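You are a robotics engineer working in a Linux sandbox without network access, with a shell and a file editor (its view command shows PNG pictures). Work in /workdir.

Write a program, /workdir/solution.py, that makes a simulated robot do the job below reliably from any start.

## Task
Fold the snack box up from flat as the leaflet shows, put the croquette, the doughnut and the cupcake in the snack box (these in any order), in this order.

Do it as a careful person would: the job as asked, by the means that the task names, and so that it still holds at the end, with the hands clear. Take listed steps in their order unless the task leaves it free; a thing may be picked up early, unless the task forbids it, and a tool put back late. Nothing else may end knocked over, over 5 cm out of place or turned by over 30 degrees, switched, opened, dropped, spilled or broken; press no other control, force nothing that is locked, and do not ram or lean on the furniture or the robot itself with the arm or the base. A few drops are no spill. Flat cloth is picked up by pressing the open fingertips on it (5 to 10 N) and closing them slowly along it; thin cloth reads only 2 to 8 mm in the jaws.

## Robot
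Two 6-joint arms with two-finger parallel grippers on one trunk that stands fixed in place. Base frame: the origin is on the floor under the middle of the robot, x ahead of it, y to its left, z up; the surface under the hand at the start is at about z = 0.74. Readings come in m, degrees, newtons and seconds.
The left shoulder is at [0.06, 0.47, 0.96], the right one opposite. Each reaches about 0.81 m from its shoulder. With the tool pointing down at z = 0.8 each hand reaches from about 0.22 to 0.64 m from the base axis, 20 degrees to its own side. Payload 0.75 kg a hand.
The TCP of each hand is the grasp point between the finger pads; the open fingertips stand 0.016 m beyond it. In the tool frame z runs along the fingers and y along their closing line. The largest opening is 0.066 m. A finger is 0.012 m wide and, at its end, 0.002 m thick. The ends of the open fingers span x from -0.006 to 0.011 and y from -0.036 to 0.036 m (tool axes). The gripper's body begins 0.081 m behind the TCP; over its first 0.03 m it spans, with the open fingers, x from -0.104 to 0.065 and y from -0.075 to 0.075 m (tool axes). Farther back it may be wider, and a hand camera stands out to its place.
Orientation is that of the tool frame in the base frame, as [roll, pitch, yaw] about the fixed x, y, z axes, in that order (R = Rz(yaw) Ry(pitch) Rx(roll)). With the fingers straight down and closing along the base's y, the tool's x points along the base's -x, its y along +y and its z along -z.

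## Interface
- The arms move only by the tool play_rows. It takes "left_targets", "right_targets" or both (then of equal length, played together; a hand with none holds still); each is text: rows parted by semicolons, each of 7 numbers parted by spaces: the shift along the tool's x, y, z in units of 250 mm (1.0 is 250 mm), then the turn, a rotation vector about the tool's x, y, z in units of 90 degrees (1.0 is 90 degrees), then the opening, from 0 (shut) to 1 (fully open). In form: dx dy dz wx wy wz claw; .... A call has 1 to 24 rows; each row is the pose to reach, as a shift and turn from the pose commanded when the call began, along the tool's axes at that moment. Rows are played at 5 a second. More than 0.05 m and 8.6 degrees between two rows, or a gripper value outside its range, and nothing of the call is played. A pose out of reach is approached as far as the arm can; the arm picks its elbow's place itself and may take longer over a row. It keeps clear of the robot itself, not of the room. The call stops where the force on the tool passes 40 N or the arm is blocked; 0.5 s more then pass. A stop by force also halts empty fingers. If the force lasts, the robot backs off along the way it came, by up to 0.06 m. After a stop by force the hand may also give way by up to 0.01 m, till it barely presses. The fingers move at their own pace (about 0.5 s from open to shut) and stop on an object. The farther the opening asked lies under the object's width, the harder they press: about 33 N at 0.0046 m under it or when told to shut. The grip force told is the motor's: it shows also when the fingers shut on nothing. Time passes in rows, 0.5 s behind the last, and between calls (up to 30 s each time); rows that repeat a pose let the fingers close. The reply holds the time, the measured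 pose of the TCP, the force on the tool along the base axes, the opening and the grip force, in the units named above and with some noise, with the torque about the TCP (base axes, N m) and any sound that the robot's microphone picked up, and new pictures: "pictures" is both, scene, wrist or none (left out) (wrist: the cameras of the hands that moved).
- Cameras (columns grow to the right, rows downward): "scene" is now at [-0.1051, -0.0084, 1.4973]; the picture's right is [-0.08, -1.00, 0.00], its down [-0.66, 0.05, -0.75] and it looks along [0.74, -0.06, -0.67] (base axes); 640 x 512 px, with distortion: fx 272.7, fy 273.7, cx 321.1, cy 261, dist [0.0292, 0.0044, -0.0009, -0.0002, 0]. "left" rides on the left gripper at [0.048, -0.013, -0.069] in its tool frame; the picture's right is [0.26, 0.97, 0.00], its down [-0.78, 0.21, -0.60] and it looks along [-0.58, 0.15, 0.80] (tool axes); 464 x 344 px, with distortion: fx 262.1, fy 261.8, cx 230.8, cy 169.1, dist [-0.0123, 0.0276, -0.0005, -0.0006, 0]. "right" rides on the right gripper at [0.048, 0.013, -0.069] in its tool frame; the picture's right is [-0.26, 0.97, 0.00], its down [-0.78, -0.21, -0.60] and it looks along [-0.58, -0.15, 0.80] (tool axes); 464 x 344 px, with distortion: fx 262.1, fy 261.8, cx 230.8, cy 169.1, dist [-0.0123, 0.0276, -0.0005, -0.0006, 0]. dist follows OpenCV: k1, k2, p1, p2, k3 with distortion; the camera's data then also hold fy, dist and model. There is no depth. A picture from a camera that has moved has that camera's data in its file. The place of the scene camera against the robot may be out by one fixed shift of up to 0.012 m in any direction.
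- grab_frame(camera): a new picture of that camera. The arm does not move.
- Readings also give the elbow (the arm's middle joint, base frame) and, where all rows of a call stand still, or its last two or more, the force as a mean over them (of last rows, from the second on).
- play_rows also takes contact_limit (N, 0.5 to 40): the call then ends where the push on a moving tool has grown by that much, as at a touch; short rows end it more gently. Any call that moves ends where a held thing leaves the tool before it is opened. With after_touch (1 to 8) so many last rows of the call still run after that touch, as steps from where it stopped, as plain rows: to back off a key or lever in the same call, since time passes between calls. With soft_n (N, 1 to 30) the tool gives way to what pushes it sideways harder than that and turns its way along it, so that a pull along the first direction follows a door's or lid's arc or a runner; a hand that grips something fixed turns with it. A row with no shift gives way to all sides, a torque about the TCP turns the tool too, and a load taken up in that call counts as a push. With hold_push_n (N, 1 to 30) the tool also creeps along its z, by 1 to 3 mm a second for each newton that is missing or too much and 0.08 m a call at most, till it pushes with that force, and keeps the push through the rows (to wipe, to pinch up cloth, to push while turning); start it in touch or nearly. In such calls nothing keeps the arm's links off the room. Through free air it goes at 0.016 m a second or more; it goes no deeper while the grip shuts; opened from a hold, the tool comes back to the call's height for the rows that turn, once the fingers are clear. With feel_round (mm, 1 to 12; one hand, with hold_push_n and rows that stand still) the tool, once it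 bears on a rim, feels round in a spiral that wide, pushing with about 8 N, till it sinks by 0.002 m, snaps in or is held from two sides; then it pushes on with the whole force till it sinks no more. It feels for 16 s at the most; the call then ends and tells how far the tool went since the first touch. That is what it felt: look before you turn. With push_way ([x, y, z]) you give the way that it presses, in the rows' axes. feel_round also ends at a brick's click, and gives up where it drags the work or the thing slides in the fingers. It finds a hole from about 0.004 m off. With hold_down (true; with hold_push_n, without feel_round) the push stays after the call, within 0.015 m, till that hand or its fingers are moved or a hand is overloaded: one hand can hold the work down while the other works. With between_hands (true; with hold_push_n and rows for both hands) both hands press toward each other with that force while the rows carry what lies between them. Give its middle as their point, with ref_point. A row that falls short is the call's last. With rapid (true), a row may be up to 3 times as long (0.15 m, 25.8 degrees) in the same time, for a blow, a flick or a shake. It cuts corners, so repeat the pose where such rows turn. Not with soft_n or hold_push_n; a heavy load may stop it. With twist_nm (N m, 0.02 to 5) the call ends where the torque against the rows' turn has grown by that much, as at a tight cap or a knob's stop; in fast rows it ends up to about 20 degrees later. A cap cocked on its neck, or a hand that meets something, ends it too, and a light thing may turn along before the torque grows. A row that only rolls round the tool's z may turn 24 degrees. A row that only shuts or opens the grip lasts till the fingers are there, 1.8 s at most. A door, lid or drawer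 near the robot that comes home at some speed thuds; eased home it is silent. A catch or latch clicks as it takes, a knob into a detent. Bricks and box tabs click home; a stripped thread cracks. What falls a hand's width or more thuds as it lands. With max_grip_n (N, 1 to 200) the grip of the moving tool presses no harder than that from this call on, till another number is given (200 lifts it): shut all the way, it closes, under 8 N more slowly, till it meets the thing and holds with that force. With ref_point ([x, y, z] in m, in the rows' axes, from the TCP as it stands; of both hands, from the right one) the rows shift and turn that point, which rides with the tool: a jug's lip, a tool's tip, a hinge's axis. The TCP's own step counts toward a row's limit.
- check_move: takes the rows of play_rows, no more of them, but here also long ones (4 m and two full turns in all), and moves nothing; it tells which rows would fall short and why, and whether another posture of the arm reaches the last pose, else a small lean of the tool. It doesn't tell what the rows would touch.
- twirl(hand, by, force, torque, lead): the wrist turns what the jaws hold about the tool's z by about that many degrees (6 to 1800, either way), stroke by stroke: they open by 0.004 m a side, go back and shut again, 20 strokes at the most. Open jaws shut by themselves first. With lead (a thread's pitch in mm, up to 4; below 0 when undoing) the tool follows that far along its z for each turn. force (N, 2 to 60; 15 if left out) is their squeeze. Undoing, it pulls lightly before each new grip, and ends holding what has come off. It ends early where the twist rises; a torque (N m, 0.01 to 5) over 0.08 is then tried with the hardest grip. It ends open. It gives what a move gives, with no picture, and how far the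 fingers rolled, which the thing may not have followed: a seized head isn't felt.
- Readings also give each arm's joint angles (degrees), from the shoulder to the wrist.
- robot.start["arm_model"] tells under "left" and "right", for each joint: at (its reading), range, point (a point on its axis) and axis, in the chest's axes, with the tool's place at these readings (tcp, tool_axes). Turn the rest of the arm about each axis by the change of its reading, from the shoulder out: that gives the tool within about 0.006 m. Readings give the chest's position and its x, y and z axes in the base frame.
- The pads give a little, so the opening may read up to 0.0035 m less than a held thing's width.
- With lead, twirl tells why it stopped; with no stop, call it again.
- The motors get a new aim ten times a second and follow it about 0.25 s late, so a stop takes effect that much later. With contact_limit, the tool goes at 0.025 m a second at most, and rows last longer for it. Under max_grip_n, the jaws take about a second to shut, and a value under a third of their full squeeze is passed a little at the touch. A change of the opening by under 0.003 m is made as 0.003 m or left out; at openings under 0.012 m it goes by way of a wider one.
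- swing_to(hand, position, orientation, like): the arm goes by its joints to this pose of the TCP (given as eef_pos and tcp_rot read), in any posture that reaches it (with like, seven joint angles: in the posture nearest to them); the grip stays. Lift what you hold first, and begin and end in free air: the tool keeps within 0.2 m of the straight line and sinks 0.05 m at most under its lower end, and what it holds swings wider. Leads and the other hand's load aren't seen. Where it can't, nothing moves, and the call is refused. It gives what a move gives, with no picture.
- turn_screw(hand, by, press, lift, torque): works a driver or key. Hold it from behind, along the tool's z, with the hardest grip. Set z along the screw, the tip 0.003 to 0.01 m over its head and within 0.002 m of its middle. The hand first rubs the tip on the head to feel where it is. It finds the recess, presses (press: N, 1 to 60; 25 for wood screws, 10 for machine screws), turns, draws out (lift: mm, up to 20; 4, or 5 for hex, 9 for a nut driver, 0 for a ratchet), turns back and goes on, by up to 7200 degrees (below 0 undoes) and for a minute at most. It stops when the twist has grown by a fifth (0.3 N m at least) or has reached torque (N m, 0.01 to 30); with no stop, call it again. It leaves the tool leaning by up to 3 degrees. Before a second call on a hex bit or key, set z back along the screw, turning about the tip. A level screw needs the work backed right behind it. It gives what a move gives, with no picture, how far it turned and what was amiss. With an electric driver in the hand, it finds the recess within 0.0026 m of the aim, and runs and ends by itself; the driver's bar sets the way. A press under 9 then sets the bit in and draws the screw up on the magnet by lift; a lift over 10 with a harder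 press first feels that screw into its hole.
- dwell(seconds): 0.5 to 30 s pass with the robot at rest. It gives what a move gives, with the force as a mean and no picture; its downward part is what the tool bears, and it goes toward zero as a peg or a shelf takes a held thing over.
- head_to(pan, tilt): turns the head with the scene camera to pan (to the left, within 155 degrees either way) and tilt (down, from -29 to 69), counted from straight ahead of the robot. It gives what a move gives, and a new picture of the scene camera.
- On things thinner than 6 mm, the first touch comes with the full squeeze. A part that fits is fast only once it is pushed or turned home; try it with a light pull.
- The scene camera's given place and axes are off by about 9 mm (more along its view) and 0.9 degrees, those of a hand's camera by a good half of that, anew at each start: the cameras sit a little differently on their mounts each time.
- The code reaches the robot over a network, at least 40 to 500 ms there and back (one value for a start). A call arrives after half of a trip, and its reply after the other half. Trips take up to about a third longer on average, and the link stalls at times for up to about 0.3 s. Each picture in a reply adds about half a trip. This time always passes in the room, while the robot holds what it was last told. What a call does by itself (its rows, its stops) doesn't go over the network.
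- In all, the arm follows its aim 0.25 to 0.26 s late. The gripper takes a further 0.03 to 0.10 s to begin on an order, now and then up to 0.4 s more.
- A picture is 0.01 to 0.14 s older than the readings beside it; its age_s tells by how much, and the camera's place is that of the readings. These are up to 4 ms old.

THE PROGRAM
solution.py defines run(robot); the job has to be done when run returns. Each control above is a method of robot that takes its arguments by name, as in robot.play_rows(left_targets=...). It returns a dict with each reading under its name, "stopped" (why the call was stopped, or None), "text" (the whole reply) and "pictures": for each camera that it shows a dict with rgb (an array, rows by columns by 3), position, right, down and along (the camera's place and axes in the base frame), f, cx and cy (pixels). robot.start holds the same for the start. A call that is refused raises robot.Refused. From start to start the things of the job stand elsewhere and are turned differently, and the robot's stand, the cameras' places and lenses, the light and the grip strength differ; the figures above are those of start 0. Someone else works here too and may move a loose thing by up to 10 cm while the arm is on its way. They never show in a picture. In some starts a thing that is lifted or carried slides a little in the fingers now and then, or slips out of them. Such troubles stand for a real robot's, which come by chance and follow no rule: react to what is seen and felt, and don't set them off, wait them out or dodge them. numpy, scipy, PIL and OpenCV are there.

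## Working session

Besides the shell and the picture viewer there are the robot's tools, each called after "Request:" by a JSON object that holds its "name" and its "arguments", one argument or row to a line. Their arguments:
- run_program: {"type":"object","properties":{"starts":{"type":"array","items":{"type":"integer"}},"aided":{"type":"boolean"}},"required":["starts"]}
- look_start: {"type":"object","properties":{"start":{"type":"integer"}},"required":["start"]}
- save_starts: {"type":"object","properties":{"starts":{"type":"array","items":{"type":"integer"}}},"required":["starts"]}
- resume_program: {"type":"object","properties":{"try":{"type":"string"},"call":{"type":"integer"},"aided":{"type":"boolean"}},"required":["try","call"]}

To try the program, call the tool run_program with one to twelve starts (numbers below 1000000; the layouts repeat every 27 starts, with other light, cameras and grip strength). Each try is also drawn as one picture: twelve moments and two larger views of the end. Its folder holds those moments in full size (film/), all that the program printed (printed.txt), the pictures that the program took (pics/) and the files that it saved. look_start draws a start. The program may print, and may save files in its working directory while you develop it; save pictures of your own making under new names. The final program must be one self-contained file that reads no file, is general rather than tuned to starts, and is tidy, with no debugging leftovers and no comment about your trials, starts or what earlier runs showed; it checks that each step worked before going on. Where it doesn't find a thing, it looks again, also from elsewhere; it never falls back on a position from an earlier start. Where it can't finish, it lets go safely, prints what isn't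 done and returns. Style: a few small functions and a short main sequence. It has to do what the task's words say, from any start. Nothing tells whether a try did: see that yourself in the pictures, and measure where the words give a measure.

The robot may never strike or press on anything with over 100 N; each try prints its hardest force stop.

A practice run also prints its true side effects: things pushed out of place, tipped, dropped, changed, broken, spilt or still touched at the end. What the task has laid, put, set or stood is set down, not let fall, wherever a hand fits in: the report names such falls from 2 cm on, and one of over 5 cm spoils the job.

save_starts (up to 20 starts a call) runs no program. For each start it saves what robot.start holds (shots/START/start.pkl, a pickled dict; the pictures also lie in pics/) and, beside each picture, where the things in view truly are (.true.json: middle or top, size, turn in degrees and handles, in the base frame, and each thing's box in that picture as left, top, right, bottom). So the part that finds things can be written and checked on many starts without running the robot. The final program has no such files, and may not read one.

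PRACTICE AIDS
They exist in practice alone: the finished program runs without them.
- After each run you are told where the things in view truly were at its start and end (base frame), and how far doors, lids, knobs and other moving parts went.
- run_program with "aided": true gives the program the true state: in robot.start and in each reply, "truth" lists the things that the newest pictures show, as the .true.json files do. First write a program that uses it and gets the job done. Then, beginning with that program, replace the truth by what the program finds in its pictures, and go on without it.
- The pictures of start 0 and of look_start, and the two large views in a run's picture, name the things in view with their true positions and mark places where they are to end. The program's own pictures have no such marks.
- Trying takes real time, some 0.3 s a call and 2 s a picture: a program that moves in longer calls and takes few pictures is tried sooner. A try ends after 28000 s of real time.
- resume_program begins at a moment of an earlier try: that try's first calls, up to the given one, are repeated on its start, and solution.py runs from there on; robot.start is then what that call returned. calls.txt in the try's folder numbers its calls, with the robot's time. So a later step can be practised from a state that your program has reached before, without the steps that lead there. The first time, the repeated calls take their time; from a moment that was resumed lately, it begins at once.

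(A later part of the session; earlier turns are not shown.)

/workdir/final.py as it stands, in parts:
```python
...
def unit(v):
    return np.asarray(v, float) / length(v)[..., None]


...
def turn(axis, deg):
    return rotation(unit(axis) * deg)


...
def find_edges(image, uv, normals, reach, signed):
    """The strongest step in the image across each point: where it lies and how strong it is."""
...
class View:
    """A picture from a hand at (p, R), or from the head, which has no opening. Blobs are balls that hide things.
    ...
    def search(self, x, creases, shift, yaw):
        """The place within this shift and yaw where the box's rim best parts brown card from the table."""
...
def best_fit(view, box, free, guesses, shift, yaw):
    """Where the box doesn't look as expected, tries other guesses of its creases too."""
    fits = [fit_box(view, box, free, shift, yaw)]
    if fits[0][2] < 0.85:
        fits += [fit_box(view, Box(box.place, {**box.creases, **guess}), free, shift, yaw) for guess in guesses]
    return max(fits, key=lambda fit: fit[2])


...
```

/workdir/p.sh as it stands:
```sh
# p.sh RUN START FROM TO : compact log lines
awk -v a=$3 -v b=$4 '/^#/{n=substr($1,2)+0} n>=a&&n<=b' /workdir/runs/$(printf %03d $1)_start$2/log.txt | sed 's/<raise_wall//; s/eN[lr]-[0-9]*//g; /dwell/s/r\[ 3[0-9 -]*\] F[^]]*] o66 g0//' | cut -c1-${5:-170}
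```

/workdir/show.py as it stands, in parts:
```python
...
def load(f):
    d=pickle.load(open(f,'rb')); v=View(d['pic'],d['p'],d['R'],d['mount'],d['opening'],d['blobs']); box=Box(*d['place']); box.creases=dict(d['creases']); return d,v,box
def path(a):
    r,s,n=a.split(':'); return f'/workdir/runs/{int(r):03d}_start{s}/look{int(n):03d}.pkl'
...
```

```bash
cd /workdir; ./p.sh 76 11 314 372 180 | sed 's/stopped in.*//'
```

```text
#314 479s lift_flap:914<raise_flap r[424 -43 117] F[ 3 3 -1] o66 g0 [426 165 y1] F87 N79 or49 eFr84 eNr81 
#315 481s view:544<look r[350 -5 138] F[ 3 3 -1] o66 g0 [426 165 y1] F87 N79 or49 eFr84 eNr81 
#316 481s view:545<look r[350 -5 138] F[ 3 4 -1] o66 g0 [426 165 y1] F87 N79 or49 eFr84 eNr81 
>>  look#316 d[-4 -3] y1 dz-1 w[-2.6 0.3] q0.79 F94/87 or50/49
>> == raise1 #316 481s [426 165 y1] F87 N79 or49 eFr84 eNr81
#317 486s carry:746<slide l[488 193 28] F[ 4 -1 1] o2 g33 [426 164 y2] F87 N79 or48 eFr84 eNr81 
#318 487s settle:506<carry l[465 114 30] F[-4 3 4] o2 g33 [399 88 y0 t1] F85 N79 or48 eFr83 eNr81 
#319 488s settle:511<carry l[460 109 31] F[-2 1 3] o2 g33 [394 85 y0 t1] F84 N79 or48 eFr82 eNr81 
#320 490s carry:748<slide l[460 109 28] F[-4 4 8] o2 g34 [393 84 y0] F84 N79 or48 eFr82 eNr81 
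#321 491s steady:837 l[461 106 28] F[-3 3 4] o2 g33 [392 81 y-1] F81 N79 or48 eFr79 eNr81 
#322 494s steady:839 l[462 105 27] F[-4 4 11] o2 g33 [392 81 y-1] F80 N79 or48 eFr78 eNr81 
#323 495s view:544<look r[311 -68 136] F[ 2 3 -1] o66 g0 [392 81 y-1] F80 N79 or48 eFr78 eNr81 
#324 496s view:545<look r[311 -69 136] F[ 2 2 -2] o66 g0 [393 80 y-1] F80 N79 or48 eFr78 eNr81 
>>  look#324 d[-1 -6] y2 dz-5 w[-2.7 -2.1] q0.88 F83/80 or51/48
>> == slide1 #324 496s [393 80 y-1] F80 N79 or48 eFr78 eNr81
#325 498s nudge_near_wall:936<lock_flap r[294 -3 135] F[-2 -3 1] o0 g26 [393 80 y-1] F80 N79 or48 eFr78 eNr81 
#326 500s settle:506<nudge_near_wall r[296 4 64] F[0 1 2] o0 g26 [393 80 y-1] F80 N79 or48 eFr78 eNr81 
#327 501s settle:511<nudge_near_wall r[294 1 50] F[-2 -2 1] o0 g25 [393 80 y-1] F80 N79 or48 eFr78 eNr81 
#328 502s settle:511<nudge_near_wall r[294 1 50] F[-1 -3 1] o0 g26 [393 80 y-1] F80 N79 or48 eFr78 eNr81 
#329 503s settle:511<nudge_near_wall r[294 2 51] F[ 0 -1 1] o0 g26 [393 80 y-1] F80 N79 or48 eFr78 eNr81 
#330 504s follow:520<nudge_near_wall r[311 6 53] F[-4 -4 2] o0 g26 [393 80 y-1] F80 N79 or48 eFr78 eNr81 
#331 505s follow:520<nudge_near_wall r[319 7 54] F[-4 -4 3] o0 g26 [393 80 y-1] F80 N90 or48 eFr78 eNr87 
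#332 507s follow:520<nudge_near_wall r[323 7 53] F[-8 -5 4] o0 g26 [395 79 y0] F80 N91 or48 eFr78 eNr88 
#333 509s nudge_near_wall:939<lock_flap r[295 2 117] F[ 1 1 -2] o0 g26 [395 79 y0] F80 N84 or48 eFr78 eNr81 
#334 511s roll_flap:949<lock_flap r[ 400 -123 97] F[1 1 2] o0 g26 [395 79 y0] F80 N84 or48 eFr78 eNr81 
#335 512s settle:506<roll_flap r[ 397 -113 71] F[-3 -2 2] o0 g26 [395 79 y0] F80 N84 or48 eFr78 eNr81 
#336 512s settle:511<roll_flap r[ 400 -112 70] F[-2 -2 1] o0 g26 [395 79 y0] F80 N84 or48 eFr78 eNr81 
#337 514s follow:520<roll_flap r[404 -83 72] F[-4 -4 1] o0 g25 [395 79 y0] F80 N83 or54 eFr80 eNr82 
#338 516s follow:520<roll_flap r[401 -70 77] F[-3 -4 1] o25 g0 [395 79 y0] F80 N81 or69 sr2 ir2 eFr85 eNr85 
#339 517s follow:520<roll_flap r[402 -61 76] F[-3 -4 2] o50 g0 [395 79 y0] F80 N81 or84 sr3 ir2 eFr88 eNr88 
#340 518s follow:520<roll_flap r[402 -48 74] F[-5 -6 1] o50 g0 [395 79 y0] F80 N81 or91 sr9 ir5 eFr95 eNr95 
#341 520s follow:520<roll_flap r[406 -39 72] F[-4 -8 3] o50 g0 [395 79 y0] F80 N81 or94 sr25 ir11 eFr110 eNr114 
#342 521s follow:520<roll_flap r[405 -26 68] F[-2 -7 3] o53 g0 [395 79 y0] F80 N81 or93 sr56 ir9 eFr110 eNr114 
#343 523s follow:520<roll_flap r[403 -19 64] F[-3 -7 6] o53 g0 [395 79 y0] F80 N81 or93 sr69 ir16 eFr106 eNr108 
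#344 524s follow:520<roll_flap r[402 -14 61] F[-4 -8 14] o53 g0 [396 79 y0] F80 N81 or93 sr55 ir45 eFr104 eNr106 
#345 525s follow:527<roll_flap r[402 -15 60] F[2 0 8] o53 g0 [396 79 y0] F81 N81 or92 sr55 ir47 eFr104 eNr106 
#346 527s follow:520<roll_flap r[397 -21 40] F[-1 -2 4] o48 g1 [396 79 y0] F81 N82 or88 sr57 ir89 eFr89 eNr89 
#347 528s follow:520<roll_flap r[393 -20 22] F[-3 -3 2] o45 g1 [396 79 y0] F82 N82 or88 sr55 ir101 eFr89 eNr89 
>>   roll_flap #347 1.0 o45 [396 79 y0] F82 N82 or88 sr55 ir101 eFr89 eNr89
#348 529s squeeze_flap:958<lock_flap r[393 -19 22] F[2 4 3] o33 g1 [395 76 y0] F82 N82 or89 sr55 ir103 eFr89 eNr89 
#349 531s squeeze_flap:958<lock_flap r[392 -19 22] F[0 2 2] o24 g0 [395 75 y0] F82 N82 or89 sr55 ir108 eFr89 eNr89 
#350 532s squeeze_flap:958<lock_flap r[392 -20 22] F[7 8 1] o24 g2 [395 75 y0] F82 N82 or89 sr56 ir108 eFr89 eNr89 
#351 533s squeeze_flap:958<lock_flap r[391 -21 24] F[-3 -5 1] o17 g4 [394 75 y0 t2] F83 N83 or90 sr57 ir112 eFr90 eNr90 
#352 534s squeeze_flap:958<lock_flap r[392 -22 23] F[-1 -1 1] o10 g3 [396 77 y0 t1] F83 N83 or90 sr59 ir119 eFr90 eNr90 
#353 535s squeeze_flap:958<lock_flap r[392 -22 23] F[-1 -1 2] o10 g3 [396 77 y0 t1] F83 N83 or90 sr59 ir119 eFr90 eNr90 
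#354 536s squeeze_flap:958<lock_flap r[392 -22 22] F[1 2 5] o8 g27 [396 77 y0] F83 N83 or90 sr60 ir120 eFr90 eNr90 
#355 538s squeeze_flap:958<lock_flap r[392 -22 22] F[ 0 -1 3] o8 g26 [396 77 y0] F83 N83 or90 sr60 ir119 eFr90 eNr90 
>>   squeeze_flap #355 1.0 o8 [396 77 y0] F83 N83 or90 sr60 ir119 eFr90 eNr90
#356 539s seat_tabs:972<lock_flap r[390 -23 24] F[ 3 5 -1] o14 g1 [396 77 y0 t1] F83 N83 or90 sr57 ir120 eFr90 eNr90 
#357 540s seat_tabs:973<lock_flap r[389 -23 25] F[2 2 0] o9 g15 [396 76 y0 t2] F83 N83 or90 sr59 ir120 eFr90 eNr90 
#358 542s seat_tabs:974<lock_flap r[390 -23 22] F[ -8 -10 13] o9 g15 [396 76 y-1] F83 N83 or90 sr60 ir119 eFr90 eNr90 
#359 544s let_go:534<seat_tabs r[375 -31 90] F[-1 -1 -2] o27 g0 [392 72 y0] F80 N83 or53 sr34 ir71 eFr80 eNr82 
#360 546s settle:506<seat_tabs r[392 -20 105] F[-3 -3 0] o5 g0 [392 72 y0] F80 N83 or53 sr34 ir71 eFr80 eNr82 
#361 547s settle:511<seat_tabs r[391 -22 91] F[0 0 1] o4 g0 [392 72 y0] F80 N83 or53 sr34 ir71 eFr80 eNr82 
#362 548s settle:506<seat_tabs r[392 -20 84] F[-1 -2 1] o4 g0 [392 72 y0] F80 N83 or53 sr34 ir71 eFr80 eNr82 
#363 549s settle:511<seat_tabs r[391 -22 81] F[-2 -2 2] o4 g1 [392 72 y0] F80 N83 or50 sr35 ir75 eFr79 eNr82 
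#364 551s seat_tabs:982<lock_flap r[391 -11 72] F[-2 -1 15] o4 g0 [393 72 y0] F81 N82 or62 sr36 ir81 eFr97 eNr84 
#365 552s seat_tabs:984<lock_flap r[388 -30 74] F[3 3 3] o4 g1 [393 72 y0] F81 N82 or48 sr36 ir82 eFr80 eNr81 
#366 553s settle:506<seat_tabs r[388 -29 74] F[0 1 4] o4 g0 [393 72 y0] F81 N82 or51 sr36 ir80 eFr82 eNr81 
#367 554s settle:511<seat_tabs r[388 -27 74] F[3 4 1] o4 g0 [393 72 y0] F81 N82 or54 sr36 ir80 eFr86 eNr82 
#368 554s settle:511<seat_tabs r[390 -26 88] F[ 2 3 -2] o4 g0 [393 72 y0] F81 N82 or53 sr34 ir71 eFr80 eNr81 
#369 555s settle:511<seat_tabs r[391 -24 93] F[-1 -2 -1] o4 g0 [393 72 y0] F81 N82 or53 sr34 ir71 eFr80 eNr81 
#370 556s settle:506<seat_tabs r[394 -21 94] F[0 0 0] o4 g0 [393 72 y0] F81 N82 or53 sr34 ir71 eFr80 eNr81 
#371 557s settle:511<seat_tabs r[391 -19 86] F[ 0 -1 1] o4 g0 [393 72 y0] F81 N82 or53 sr34 ir71 eFr80 eNr81 
#372 558s settle:511<seat_tabs r[389 -22 81] F[-1 -2 1] o4 g0 [393 72 y-1] F81 N82 or49 sr35 ir74 eFr79 eNr81 
```

```bash
cd /workdir; cat v/g2.py
```

```text
import re,sys
for f in sys.argv[1:]:
    out=''; seen=set(); on=False
    for l in open(f'/workdir/runs/{f}/log.txt'):
        m=re.match(r'#(\d+) \d+s (follow:\d+<roll_flap|roll_flap:\d+<lock_end) ([lr])\[',l)
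        if l.startswith('>>   roll_flap'): seen.add(h); on=False
        if not m: continue
        h=m[3]
        if h in seen: continue
        a=lambda n:(re.search(rf' {n}(\d+)',l) or [0,'0'])[1]
        if not on: on=True; out+=f"\n{f[1:]} {h} F{a('F')} N{a('N')}:"; last=None
        s=f" {a('o'+h)}/{a('s'+h)}/{a('i'+h)}"+(f"n{a('N')}" if h=='r' else '')
        if int(a('s'+h))>12 and s!=last and int(a('s'+h))+int(a('i'+h))<172: out+=s
        last=s
    print(out,end='')
```

```bash
cd /workdir; ls runs/076_start12/pics | tr '\n' ' '; python3 - <<'EOF'
from PIL import Image
import pickle
ims=[Image.fromarray(pickle.load(open(f'/workdir/runs/076_start12/{n}.pkl','rb'))['pic']['rgb']) for n in ('look127','look131')]
s=Image.fromarray(pickle.load(open('/workdir/runs/076_start12/scene131.pkl','rb'))['pic']['rgb']).crop((60,130,292,302)).resize((464,344))
o=Image.new('RGB',(464*3,344))
for i,m in enumerate(ims+[s]): o.paste(m,(464*i,0))
o.save('/tmp/a.png')
EOF
```

```text
000_left.json 000_left.png 000_right.json 000_right.png 000_scene.json 000_scene.png 003_scene.json 003_scene.png 006_left.json 006_left.png 006_scene.json 006_scene.png 017_left.json 017_left.png 017_scene.json 017_scene.png 049_left.json 049_left.png 049_scene.json 049_scene.png 080_left.json 080_left.png 080_scene.json 080_scene.png 113_left.json 113_left.png 113_scene.json 113_scene.png 115_left.json 115_left.png 115_scene.json 115_scene.png 152_left.json 152_left.png 152_scene.json 152_scene.png 154_left.json 154_left.png 154_scene.json 154_scene.png 156_left.json 156_left.png 156_scene.json 156_scene.png 158_left.json 158_left.png 158_scene.json 158_scene.png 160_left.json 160_left.png 160_scene.json 160_scene.png 162_left.json 162_left.png 162_scene.json 162_scene.png 
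```

View /tmp/a.png

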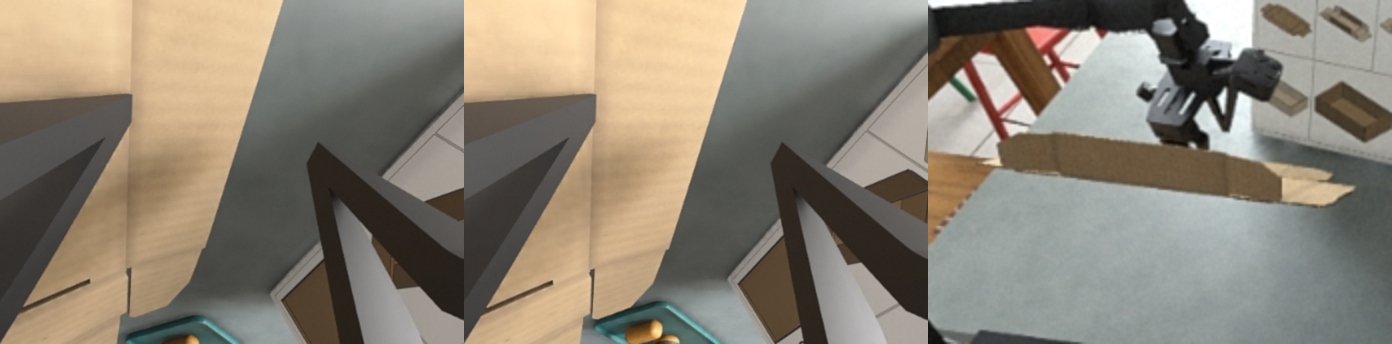

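```bash
cd /workdir
sed -i 's/roll_flap:\\d+<lock_end/roll_flap:\\d+<lock_(?:end|flap)/' v/g2.py; python3 v/g2.py $(cd runs; ls -d 075_start* 076_start*) | grep " r F" | cut -c1-150
echo; for r in runs/075_start* runs/076_start*; do echo -n "$(basename $r): "; grep -B1 "lever_wall:[0-9]*<.* r\[" $r/log.txt | grep -v " r\[" | grep lever | sed 's/.* o\([0-9]*\) g.*/\1/' | tr '\n' ' '; echo; done
```

```text
75_start1 r F89 N84: 91/22/9n82 91/53/9n82 91/75/8n83 90/95/10n86 90/99/23n87 90/99/48n87 90/99/58n87 89/97/62n87 89/96/63n87 88/83/82n86 89/77/90n86 
75_start10 r F88 N84: 91/14/8n81 91/46/10n81 91/73/10n83 90/95/9n86 90/99/26n87 90/99/50n87 90/98/58n87 89/97/61n87 89/96/64n87 89/82/84n86
75_start2 r F87 N83: 91/14/7n80 91/49/7n80 91/73/8n82 91/82/12n84 89/98/27n86 89/98/46n86 89/98/61n86 89/98/59n86 89/97/62n86 89/81/86n86
75_start3 r F88 N85: 91/20/10n83 91/48/10n83 91/70/9n83 90/88/8n85 90/99/13n86 90/100/36n86 90/99/51n86 90/99/56n86 89/97/62n86 89/81/86n86
75_start4 r F87 N84: 91/19/10n81 91/47/10n81 91/65/10n82 90/98/10n86 90/99/29n86 90/98/52n86 89/98/60n86 89/96/63n86 89/95/65n86 88/85/80n86 88/84/81n
75_start5 r F85 N84: 92/36/8n82 92/69/8n81 92/74/14n82 92/76/13n82 92/78/14n83 92/80/14n84 92/83/12n84 91/84/10n85 91/85/10n85 91/85/11n85 91/87/11n86
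75_start6 r F86 N81: 91/21/8n79 91/51/9n79 91/74/9n82 91/82/13n84 91/79/28n84 89/98/46n86 89/98/57n86 89/97/62n86 89/94/67n85 89/89/73n85 88/88/74n85 
75_start8 r F87 N84: 91/22/10n82 91/52/10n82 91/72/9n83 90/89/9n85 91/99/16n87 90/99/38n87 90/99/52n87 90/99/56n87 89/95/64n86 89/90/71n86 89/90/72n86
76_start0 r F88 N85: 91/14/10n83 91/37/11n83 91/64/10n83 91/85/10n84 90/99/13n86 90/99/38n86 90/99/57n86
76_start11 r F80 N84: 94/25/11n81 93/56/9n81 93/69/16n81 93/55/45n81 92/55/47n81 88/57/89n82 88/55/101n82
76_start13 r F87 N85: 91/38/11n84 91/60/9n84 90/79/10n84 90/96/13n86 90/99/31n86 90/99/54n86
76_start14 r F89 N84: 91/32/11n81 91/57/11n82 91/80/10n84 90/99/14n86 90/99/44n87 90/99/57n87
76_start15 r F88 N84: 91/13/9n82 91/38/11n82 91/62/10n82 91/84/10n84 91/99/15n87 90/99/47n87 90/99/57n87
76_start7 r F87 N85: 91/30/11n82 91/58/10n83 91/84/10n84 91/99/14n86 90/99/52n86 90/99/58n86
76_start9 r F86 N85: 91/34/11n82 91/59/10n82 91/80/10n84 91/98/13n86 90/99/41n87 90/99/58n87

075_start1: 53 53 56 52 45 
075_start10: 50 40 55 55 46 
075_start2: 56 52 48 51 
075_start3: 51 57 58 39 56 
075_start4: 53 47 53 50 
075_start5: 49 54 55 50 
075_start6: 48 53 48 53 
075_start8: 48 51 51 54 
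076_start0: 43 50 50 49 51 
076_start11: 54 49 51 49 
076_start12: 48 55 46 
076_start13: 50 52 53 50 
076_start14: 55 49 55 53 47 
076_start15: 54 49 50 50 
076_start7: 51 52 64 57 48 
076_start9: 49 52 56 48 
```

```bash
cd /workdir; cat > v/fa.py <<'EOF'
import sys,glob,pickle,re; sys.path.insert(0,'/workdir')
import numpy as np, final as N
from multiprocessing import Pool
def one(f):
    d=pickle.load(open(f,'rb'))
    if not d['blobs'] or ('wall',1) not in d['free'] or ('wall',1) not in d['true']: return
    v=N.View(d['pic'],d['p'],d['R'],d['mount'],d['opening'],d['blobs']); b=N.Box(d['place'],d['creases'])
    x,c,q=N.best_fit(v,b,d['free'],d['unsure'],*d['args'][0])
    z=N.unit(d['blobs'][0][0]-d['blobs'][-1][0]); far=N.turn(N.UP,d['b']['yaw']%180-90)@N.X
    fr=90+np.degrees(np.arctan2(z@far,-z[2]))
    return f[14:-4],d['true']['wall',1],c['wall',1],fr,q,d['true'].get(('wall',-1),0),d['b']['tilt']
fs=sorted(glob.glob('/workdir/runs/07[456]_start*/look*.pkl'))
rows=[r for r in Pool(8).map(one,fs) if r]
last=None
for r in rows:
    k=r[0].split('/')[0]
    if k!=last: print('\n'+k,end=': '); last=k
    print(f"{r[1]:.0f}({r[2]-r[1]:+.0f},{r[3]-r[1]:+.0f})",end=' ')
a=np.array([r[1:] for r in rows]); print('\nlook',(a[:,1]-a[:,0]).mean(),(a[:,1]-a[:,0]).std(),'read',(a[:,2]-a[:,0]).mean(),(a[:,2]-a[:,0]).std())
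EOF
nproc; time OMP_NUM_THREADS=1 python3 v/fa.py
```

```text
2

075_start1: 88(+1,+1) 89(+0,-0) 90(+2,+0) 89(+1,+0) 
075_start10: 85(+1,+3) 86(+1,+2) 90(+2,+3) 87(+3,+3) 
075_start2: 84(+3,+4) 85(+4,+4) 86(+3,+5) 86(+4,+4) 
075_start3: 85(+2,+4) 86(+1,+4) 90(+1,+3) 88(+2,+3) 
075_start4: 86(+3,+1) 87(+3,+1) 87(+4,+3) 86(+4,+2) 
075_start5: 88(+2,-0) 89(+2,-1) 89(+4,-0) 85(+4,-1) 
075_start6: 85(+3,+3) 86(+4,+2) 87(+3,+3) 86(+6,+3) 
075_start8: 87(+2,+3) 88(+1,+2) 90(+2,+3) 87(+2,+2) 
076_start0: 90(+2,+1) 91(+2,-0) 88(+2,+1) 88(+6,-0) 
076_start11: 86(-1,+3) 88(+2,+0) 88(+4,-0) 87(+7,+4) 80(+3,+4) 87(-3,+2) 
076_start13: 88(+2,+0) 89(+2,-1) 89(+3,+1) 87(+3,+0) 
076_start14: 88(+1,-0) 89(+1,+0) 89(+2,+1) 89(+1,-0) 
076_start15: 88(+1,-0) 89(+1,-1) 90(+1,-0) 88(+4,-1) 
076_start7: 87(+2,+2) 88(+1,+1) 90(+3,+2) 86(+3,+2) 
076_start9: 89(+2,-0) 90(+2,-1) 89(+4,+0) 86(+3,-1) 
look 2.4132065995458767 1.616381506537943 read 1.3934376224544325 1.6472510078743896
real	0m35.552s
user	1m9.656s
sys	0m0.317s
```

```bash
cd /workdir; ./p.sh 76 11 380 424 180 | sed 's/stopped in.*/STOP/' | grep -v "settle:511\|nudge"; echo; ./p.sh 76 11 205 226 170 | sed 's/stopped in.*/STOP/'
```

```text
#388 588s roll_flap:949<lock_flap r[390 -86 87] F[-3 -2 1] o40 g0 [393 72 y-1] F86 N84 or49 sr34 ir71 eFr83 eNr82 
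#389 588s settle:506<roll_flap r[393 -72 68] F[-2 -1 2] o40 g0 [393 72 y-1] F86 N84 or49 sr34 ir71 eFr83 eNr82 
#393 592s follow:520<roll_flap r[395 -70 55] F[-6 -8 18] o38 g2 [393 72 y-1] F86 N86 or45 sr48 ir75 eFr83 eNr84 
#394 594s follow:527<roll_flap r[395 -71 55] F[-2 -4 12] o38 g2 [393 72 y-1] F86 N86 or45 sr48 ir75 eFr83 eNr84 
#395 595s follow:520<roll_flap r[399 -58 57] F[ -8 -15 23] o33 g2 [398 78 y-1] F86 N86 or50 sr55 ir68 eFr102 eNr102 
#396 596s follow:527<roll_flap r[399 -58 57] F[-5 -8 18] o33 g2 [398 78 y-1] F86 N86 or50 sr55 ir68 eFr103 eNr104 
#397 598s follow:527<roll_flap r[399 -59 57] F[ 0 -2 13] o33 g2 [398 78 y-1] F86 N86 or49 sr55 ir68 eFr96 eNr96 
#398 599s follow:527<roll_flap r[399 -66 54] F[ 2 -1 8] o33 g1 [398 78 y-1] F87 N87 or40 sr54 ir70 eFr82 eNr82 
#399 601s follow:520<roll_flap r[402 -56 56] F[-11 -17 23] o27 g1 [401 82 y-1] F87 N87 or43 sr63 ir62 eFr98 eNr98 
#400 602s follow:527<roll_flap r[402 -56 56] F[-4 -8 17] o27 g2 [401 82 y-1] F87 N87 or44 sr63 ir62 eFr99 eNr100 
#401 603s follow:527<roll_flap r[401 -58 56] F[ 1 -2 11] o27 g2 [401 82 y-1] F87 N86 or42 sr58 ir67 eFr88 eNr88 
#402 605s follow:520<roll_flap r[404 -46 57] F[ -9 -19 26] o27 g0 [406 89 y-2] F87 N87 or46 sr68 ir55 eFr117 eNr118 
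#403 606s follow:527<roll_flap r[404 -46 57] F[ -4 -12 24] o27 g1 [406 89 y-2] F87 N87 or47 sr68 ir55 eFr120 eNr120 
#404 607s follow:527<roll_flap r[404 -47 57] F[ 3 -5 17] o27 g2 [406 89 y-2] F87 N86 or46 sr65 ir58 eFr112 eNr112 
#405 609s follow:527<roll_flap r[404 -53 55] F[ 3 -4 12] o27 g1 [406 89 y-2] F87 N86 or39 sr61 ir64 eFr84 eNr86 
#406 610s follow:520<roll_flap r[404 -47 57] F[ 0 -2 7] o32 g0 [410 95 y-2] F87 N87 or41 sr66 ir59 eFr100 eNr100 STOP
>>   roll_flap #406 0.0 o32 [410 95 y-2] F87 N87 or41 sr66 ir59 eFr100 eNr100
#407 613s let_go:534<lock_flap r[398 -61 124] F[ 2 2 -1] o39 g0 [411 93 y0] F87 N84 or45 sr42 ir68 eFr84 eNr81 
#408 614s view:544<look r[322 -90 129] F[ 2 2 -1] o66 g0 [411 93 y0] F87 N84 or45 sr42 ir68 eFr84 eNr81 
#409 615s view:545<look r[321 -91 129] F[ 3 3 -2] o66 g0 [411 93 y0] F87 N84 or45 sr42 ir68 eFr84 eNr81 
>>  look#409 d[-1 -9] y3 dz-2 w[-3.5 -3. ] q0.96 F84/87
#410 617s steady:837<lock_flap l[476 118 28] F[2 1 5] o2 g33 [414 91 y1] F90 N84 or45 sr42 ir68 eFr87 eNr81 
#411 619s steady:839<lock_flap l[479 115 28] F[-5 4 12] o2 g34 [418 88 y1] F92 N84 or45 sr42 ir68 eFr88 eNr81 
#419 632s roll_flap:949<lock_flap r[420 -82 88] F[-2 -1 1] o40 g0 [419 87 y1] F92 N84 or48 sr42 ir69 eFr88 eNr81 
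#420 632s settle:506<roll_flap r[421 -69 63] F[-2 -3 0] o40 g0 [419 87 y1] F92 N84 or48 sr42 ir69 eFr88 eNr81 
#424 636s follow:520<roll_flap r[425 -60 63] F[-3 -3 1] o37 g0 [419 87 y1] F92 N84 or48 sr42 ir69 eFr88 eNr81 

#205 318s follow:520<fold_ear r[335 13 20] F[-4 -5 1] o0 g26 [402 157 y0] F86 N88 eNr15 
#206 319s follow:520<fold_ear r[340 19 20] F[-6 -5 2] o0 g26 [404 155 y1] F87 N90 eNr18 
#207 320s follow:520<fold_ear r[352 24 19] F[-8 -4 2] o0 g26 [409 153 y4] F88 N96 eNr17 
#208 322s follow:520<fold_ear r[362 29 19] F[-10 -8 3] o0 g26 [416 156 y6] F88 N97 eNr17 
#209 323s follow:520<fold_ear r[367 36 19] F[-13 -12 5] o0 g26 [420 158 y6] F89 N100 eNr17 
#210 324s follow:520<fold_ear r[374 46 19] F[-14 -18 10] o0 g26 [427 166 y6] F90 N101 or-2 eNr17 
#211 326s follow:520<fold_ear r[379 56 20] F[-17 -22 11] o0 g25 [434 176 y6] F90 N101 or-2 eNr17 
#212 327s follow:520<fold_ear r[382 65 19] F[-19 -27 13] o0 g26 [438 183 y5] F91 N101 or-2 eNr17 
#213 328s follow:520<fold_ear r[382 76 19] F[-12 -19 8] o0 g25 [441 188 y5 t1] F91 N104 or-3 sr2 eNr17 
#214 330s follow:520<fold_ear r[382 79 19] F[-16 -29 14] o0 g25 [441 190 y4 t1] F91 N104 or-3 sr2 eNr17 
#215 336s fold_ear:873<fold_ears l[502 222 30] F[11 13 10] o2 g33 r[382 80 19] F[-14 -26 11] o0 g26 [442 191 y4 t1] F91 N104 or-3 sr2 eNr16 
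#216 339s fold_ear:874<fold_ears r[372 8 70] F[ 3 3 -2] o0 g26 [420 161 y3] F89 N84 eNr6 
#217 340s fold_ear:869<fold_ears r[502 33 87] F[-5 -4 0] o0 g25 [419 161 y3] F89 N84 eNr6 
#218 341s settle:506<fold_ear r[503 34 70] F[-2 -2 1] o0 g26 [419 161 y3] F89 N84 eNr6 
#219 342s settle:511<fold_ear r[503 33 66] F[5 3 3] o0 g26 [419 161 y3] F89 N84 eNr6 
#220 343s settle:511<fold_ear r[501 31 66] F[6 6 1] o0 g26 [419 161 y3] F89 N84 eFr2 eNr6 
#221 344s settle:511<fold_ear r[500 30 66] F[ 2 2 -1] o0 g26 [419 161 y3] F89 N84 eFr3 eNr6 
#222 345s settle:506<fold_ear r[516 34 64] F[-3 -4 17] o0 g26 [418 161 y3] F88 N84 eFr-28 eNr6 
#223 346s settle:511<fold_ear r[523 37 63] F[-5 -8 32] o0 g26 [417 160 y4] F85 N84 eFr-41 eNr6 
#224 348s settle:511<fold_ear r[522 40 66] F[2 2 1] o0 g0 [418 161 y3] F87 N84 eFr-17 eNr6 STOP
#225 350s settle:511<fold_ear r[520 37 57] F[ 0 -1 15] o0 g0 [419 161 y3] F87 N84 eFr-18 eNr6 
#226 351s follow:520<fold_ear r[501 22 27] F[2 1 0] o0 g1 [419 162 y2] F88 N84 eFr20 eNr6 
```

```bash
cd /workdir; sed -n '120,127p' runs/076_start12/calls.txt | cut -c1-200; grep -n "def lever" -A32 final_075.py | tail -22
```

```text
120 202.4 s play_rows
121 204.7 s play_rows
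122 207.0 s play_rows
123 209.3 s play_rows
124 213.0 s dwell
125 216.2 s play_rows
126 217.7 s play_rows
127 218.6 s play_rows
313-        tilt+=1; hand.move(tip_at(pivot,axes(tilt),1,-out),STAY,**push())
314-    pivot=pivot-out*.002
315-    hand.move((pivot-tip(axes(tilt),1-margin/JAWS,-out),None,.62),STAY,STAY,max_grip_n=grip,**push())
316-    found=JAWS-hand.gap if hand.gap>.045 else None
317-    for back in (9,18,27):
318-        if hand.gap<.045 or found is None or JAWS-hand.gap>found+.008: break
319-        R=axes(tilt-back)
320-        if hand.move((pivot-out*back*creep-tip(R,hand.gap/JAWS,-out),R,.62),STAY,swing=1.5,step=.008,max_grip_n=grip-(back-8)*.28,**push()): break
321-    hand.ease(); hand.wait(3); p,R=hand.pose; pivot=p+tip(R,hand.gap/JAWS,-out)
322-    hand.move((p,R,None),tip_at(pivot+UP*.004,R,1,-out),tip_at(pivot+UP*.07,axes(0),1,-out),step=.01); hand.sync()
323-    box.creases['wall',side]+=8
324-    return found
325-def swing(hand,crease,out,deg):
326-    """the waypoints that turn the hand about a long wall's crease, inward"""
327-    p,R,_=hand.aim
328-    return [(crease+Q@(p-crease),Q@R,None) for Q in (turn(np.cross(out,UP),d) for d in np.linspace(0,deg,9))]
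329-def grab_wall(hand,box,side,R,along=0):
330-    out=side*box.far; p=arc(box.centre+along+out*W+UP*HALF,out,UP,box.creases['wall',side],.033)
331-    hand.move((p-R[:,2]*.06+UP*.04,R,.9)); hand.settle(p-R[:,2]*.06,R,.9); hand.settle(p,R,.9,step=.015)
332-    hand.move(*[(None,None,claw) for claw in (.7,.5,.3,.15,0,0,0)],max_grip_n=200)
333-def scoop_wall(hand,box,side,R,tilt,margin):
334-    """the jaws close on a partly raised wall while they rise with its edge"""
```

```bash
cd /workdir; cat > v/lv.py <<'EOF'
import re,sys,glob
for f in sorted(sum((glob.glob(f'/workdir/runs/{a}_start*/log.txt') for a in sys.argv[1:]),[])):
    out='';cur=None
    for l in open(f):
        if 'pinch_wall #' in l: out+=' P'+l.split()[3][0]
        if l.startswith('>> == walls') or l.startswith('>> == far'): out+=' '+l.split()[4]
        m=re.match(r'#\d+ \d+s lever_wall:\d+<\w+ l\[.*?o(\d+) g(\d+)(.*)',l)
        if m:
            a=lambda n:int((re.search(rf' {n}(\d+)',m[3]) or [0,0])[1])
            w=a('F') if a('N')>60 else a('N')
            if cur is None: cur=[]
            cur.append((int(m[1]),w,'!' if 'force on' in l else ''))
        elif cur:
            out+=f" {cur[0][0]}>{cur[-2][0]}:{max(c[1] for c in cur)}/{cur[-1][1]}"+''.join(c[2] for c in cur); cur=None
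    print(f[14:-8].replace('_start','.'),out)
EOF
python3 v/lv.py 075 076
```

```text
075.1  65>53:31/13 65>53:46/22 P1 66>56:31/13 66>52:44/21 66>45:49/25 P1 360s
075.10  65>50:32/13 65>40:8/8 65>55:42/20 P1 66>55:35/16 66>46:44/21 P1 319s
075.2  64>55:37/16 64>52:53/27 P1 66>48:31/13 66>51:50/25 P1 278s
075.3  64>51:32/14 65>57:51/26 P1 66>54:12/0! 66>38:23/6 66>56:39/19 P0 P1 428s
075.4  65>53:32/14 65>47:44/21 P1 66>53:32/13 66>50:45/22 P0 P1 330s
075.5  64>49:31/13 65>54:48/24 P1 66>54:34/15 66>50:46/23 P1 310s
075.6  63>48:30/12 64>53:47/23 P0 P1 66>48:30/12 66>53:47/23 P1 364s
075.8  65>48:30/12 65>51:46/22 P1 66>51:32/14 66>54:49/25 P1 307s
076.0  59>39:12/4 52>50:35/15 57>50:49/25 P1 52>49:30/13 56>51:45/22 P1 409s
076.11  60>54:35/15 59>49:49/24 P1 53>51:32/14! 54>49:48/23 P1 275s
076.12  55>48:31/13 62>55:47/24 P1 49>46:27/10 234s
076.13  53>50:32/13 58>52:47/23 P1 55>53:33/14 60>50:46/23 P1 310s
076.14  57>55:34/15 55>48:46/23 P1 58>56:23/6! 58>53:36/16 54>47:46/22 P1 352s
076.15  57>54:35/15 57>49:48/24 P1 52>50:32/13 59>50:45/22 P1 311s
076.7  52>51:32/13 58>52:47/23 P1 56>54:12/0! 60>57:35/15 55>48:47/23 P1 376s
076.9  51>49:30/12 58>52:47/22 P1 59>56:34/15 55>48:45/22 P1 284s
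```

```bash
cd /workdir; for r in runs/075_start* runs/076_start*; do echo -n "$(basename $r | sed s/_start/./): "; grep -h "look#" $r/log.txt | sed 's/.*look#\([0-9]*\).* q\([0-9.]*\).*/\1 \2/' | awk '$2<0.76{printf "%s:%s ",$1,$2}'; echo -n " | "; grep -h "scene y" $r/log.txt | sed 's/.*scene y//' | tr '\n' ';' | cut -c1-130; echo; done; for s in 0 7 14; do grep "force on\|pinch_wall.* 0.0\|roll_flap.* 0.0\|squeeze_flap.* 0.0\|== ears\|== raise\|== food\|== roll" runs/076_start$s/out.txt | cut -c1-110 | sed 's/ \[.*//' | tr '\n' ' '; echo; done
```

```text
075.1: 448:0.63  | 3.2 q0.78;-180.2 q0.91;-180.3 q1.00;-180.3 q1.00;-180.5 q1.00;-180.1 q1.00;-180.0 q1.00;-179.7 q1.00;-179.3 q1.00;-180.0 q1.00;-17

075.10:  | -2.1 q1.00;-2.3 q1.00;-2.2 q1.00;-2.5 q1.00;-2.3 q1.00;-2.3 q1.00;-2.3 q1.00;

075.2:  | 
075.3: 385:0.68 387:0.66  | 2.3 q0.93;

075.4:  | -180.3 q1.00;-179.9 q1.00;-179.7 q1.00;-179.8 q1.00;-180.0 q1.00;-179.8 q1.00;-178.2 q0.99;-178.1 q0.99;-179.2 q1.00;-178.8 q0.99;

075.5:  | 
075.6:  | 
075.8: 338:0.67  | 2.2 q0.92;2.1 q0.91;

076.0:  | 2.5 q0.92;2.3 q0.90;-180.3 q1.00;-180.1 q1.00;-180.3 q1.00;-180.4 q1.00;-180.4 q1.00;-180.3 q1.00;-179.9 q1.00;-180.1 q1.00;-180.4

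076.11: 193:0.75  | 
076.12: 127:0.46 129:0.45 131:0.51 133:0.16 135:0.32 137:0.15  | -10.5 q0.14;

076.13: 329:0.59  | 
076.14:  | 
076.15: 401:0.71  | -181.1 q1.00;-181.0 q1.00;-181.0 q1.00;-181.0 q1.00;-181.0 q1.00;-180.3 q0.98;-180.5 q0.98;-179.9 q0.98;-179.8 q1.00;-179.8 q1.00;

076.7: 347:0.74  | -180.5 q1.00;-180.3 q1.00;-180.7 q1.00;-181.1 q1.00;-181.0 q1.00;-180.2 q0.98;-180.5 q1.00;-180.5 q1.00;-180.2 q0.99;-180.4 q0.99;

076.9:  | -179.6 q0.98;

 ! #98 196s scoop_wall:698<pinch_wall l[433 249 42] F[0 0 0] o12 g6 == ears1 #273 538s == raise1 #300 590s == roll1 #354 687s == ears2 #429 833s == raise2 #457 884s == roll2 #500 958s == food0 #555 1063s == food1 #598 1139s == food2 #639 1210s 
 ! #121 219s lever_wall:651<fold_long_wall l[476 303 24] F[-1 0 1] o64 g0 == ears1 #270 486s == raise1 #298 535s == roll1 #347 616s == ears2 #423 752s == raise2 #448 796s  ! #473 837s squeeze_flap:958<lock_flap l[390 184 24] F[ 0 0 -1] o23 g9 == roll2 #493 867s == food0 #546 958s == food1 #587 1025s == food2 #628 1088s 
 ! #121 198s lever_wall:651<fold_long_wall l[467 318 26] F[0 0 3] o55 g1 == ears1 #281 448s == raise1 #304 484s == roll1 #360 561s == ears2 #434 671s == raise2 #462 711s == roll2 #505 766s == food0 #557 847s == food1 #598 904s == food2 #636 956s 
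```

```bash
cd /workdir; cat > v/sh.py <<'EOF'
"""v/sh.py RUN:START:N ... draws look fits into /tmp/a.png"""
import sys,pickle; sys.path.insert(0,'/workdir')
import numpy as np, cv2, final as N, harness as H
from PIL import Image
ims=[]
for a in sys.argv[1:]:
    r,s,n=a.split(':'); d=pickle.load(open(f'/workdir/runs/{int(r):03d}_start{s}/look{int(n):03d}.pkl','rb'))
    v=N.View(d['pic'],d['p'],d['R'],d['mount'],d['opening'],d['blobs']); b=N.Box(d['place'],d['creases'])
    x,c,q=N.best_fit(v,b,d['free'],d['unsure'],*d['args'][0]); im=np.ascontiguousarray(d['pic']['rgb'].copy())
    uv,nn,rim=v.rim(x,c); found,st=N.find_edges(v.brown,uv,nn,3,True); ok=(np.abs(((found-uv)*nn).sum(1))<1.8)&(st>.06)
    for p,o in zip(uv[rim],ok[rim]): cv2.circle(im,tuple(int(round(t)) for t in p),1,(0,255,0) if o else (255,0,0),-1)
    ims.append(im); print(a,f'q{q:.2f}',np.round((x[:2]-d['b']['centre'][:2])*1e3),'est',H.cre(c),'| true',H.cre(d['true']))
w=min(3,len(ims)); o=Image.new('RGB',(464*w,344*((len(ims)+w-1)//w)))
for i,m in enumerate(ims): o.paste(Image.fromarray(m),(464*(i%w),344*(i//w)))
o.save('/tmp/a.png')
EOF
python3 v/sh.py 76:13:329 75:1:448 75:3:385 75:8:338 76:11:316 76:15:401
```

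```text
76:13:329 q0.59 [13.  0.] est F90 N88 or90 sr82 ir99 eFr90 eNr90 | true F87 N88 or89 sr94 ir85 eFr90 eNl-6 eNr90
75:1:448 q0.63 [ 9. -6.] est F90 N88 or90 sr82 ir99 eFl80 eFr90 eNl80 eNr90 | true F90 N89 or89 sr83 ir96 eFl80 eNl79
75:3:385 q0.68 [ 2. -4.] est F90 N88 or90 sr82 ir99 eFr90 eNr90 | true F89 N88 or89 sr92 ir88 eFr90 eNl-5
75:8:338 q0.67 [15.  1.] est F90 N88 or90 sr82 ir99 eFr90 eNr90 | true F89 N88 or89 sr83 ir96
76:11:316 q0.79 [-4. -3.] est F94 N79 or50 eFr83 eNr83 | true F87 N79 or49 eFr84 eNr81
76:15:401 q0.71 [5. 1.] est F90 N88 or90 sr82 ir99 eFr90 eNl80 eNr90 | true F90 N89 or89 sr83 ir96 eFl82 eNl84
```

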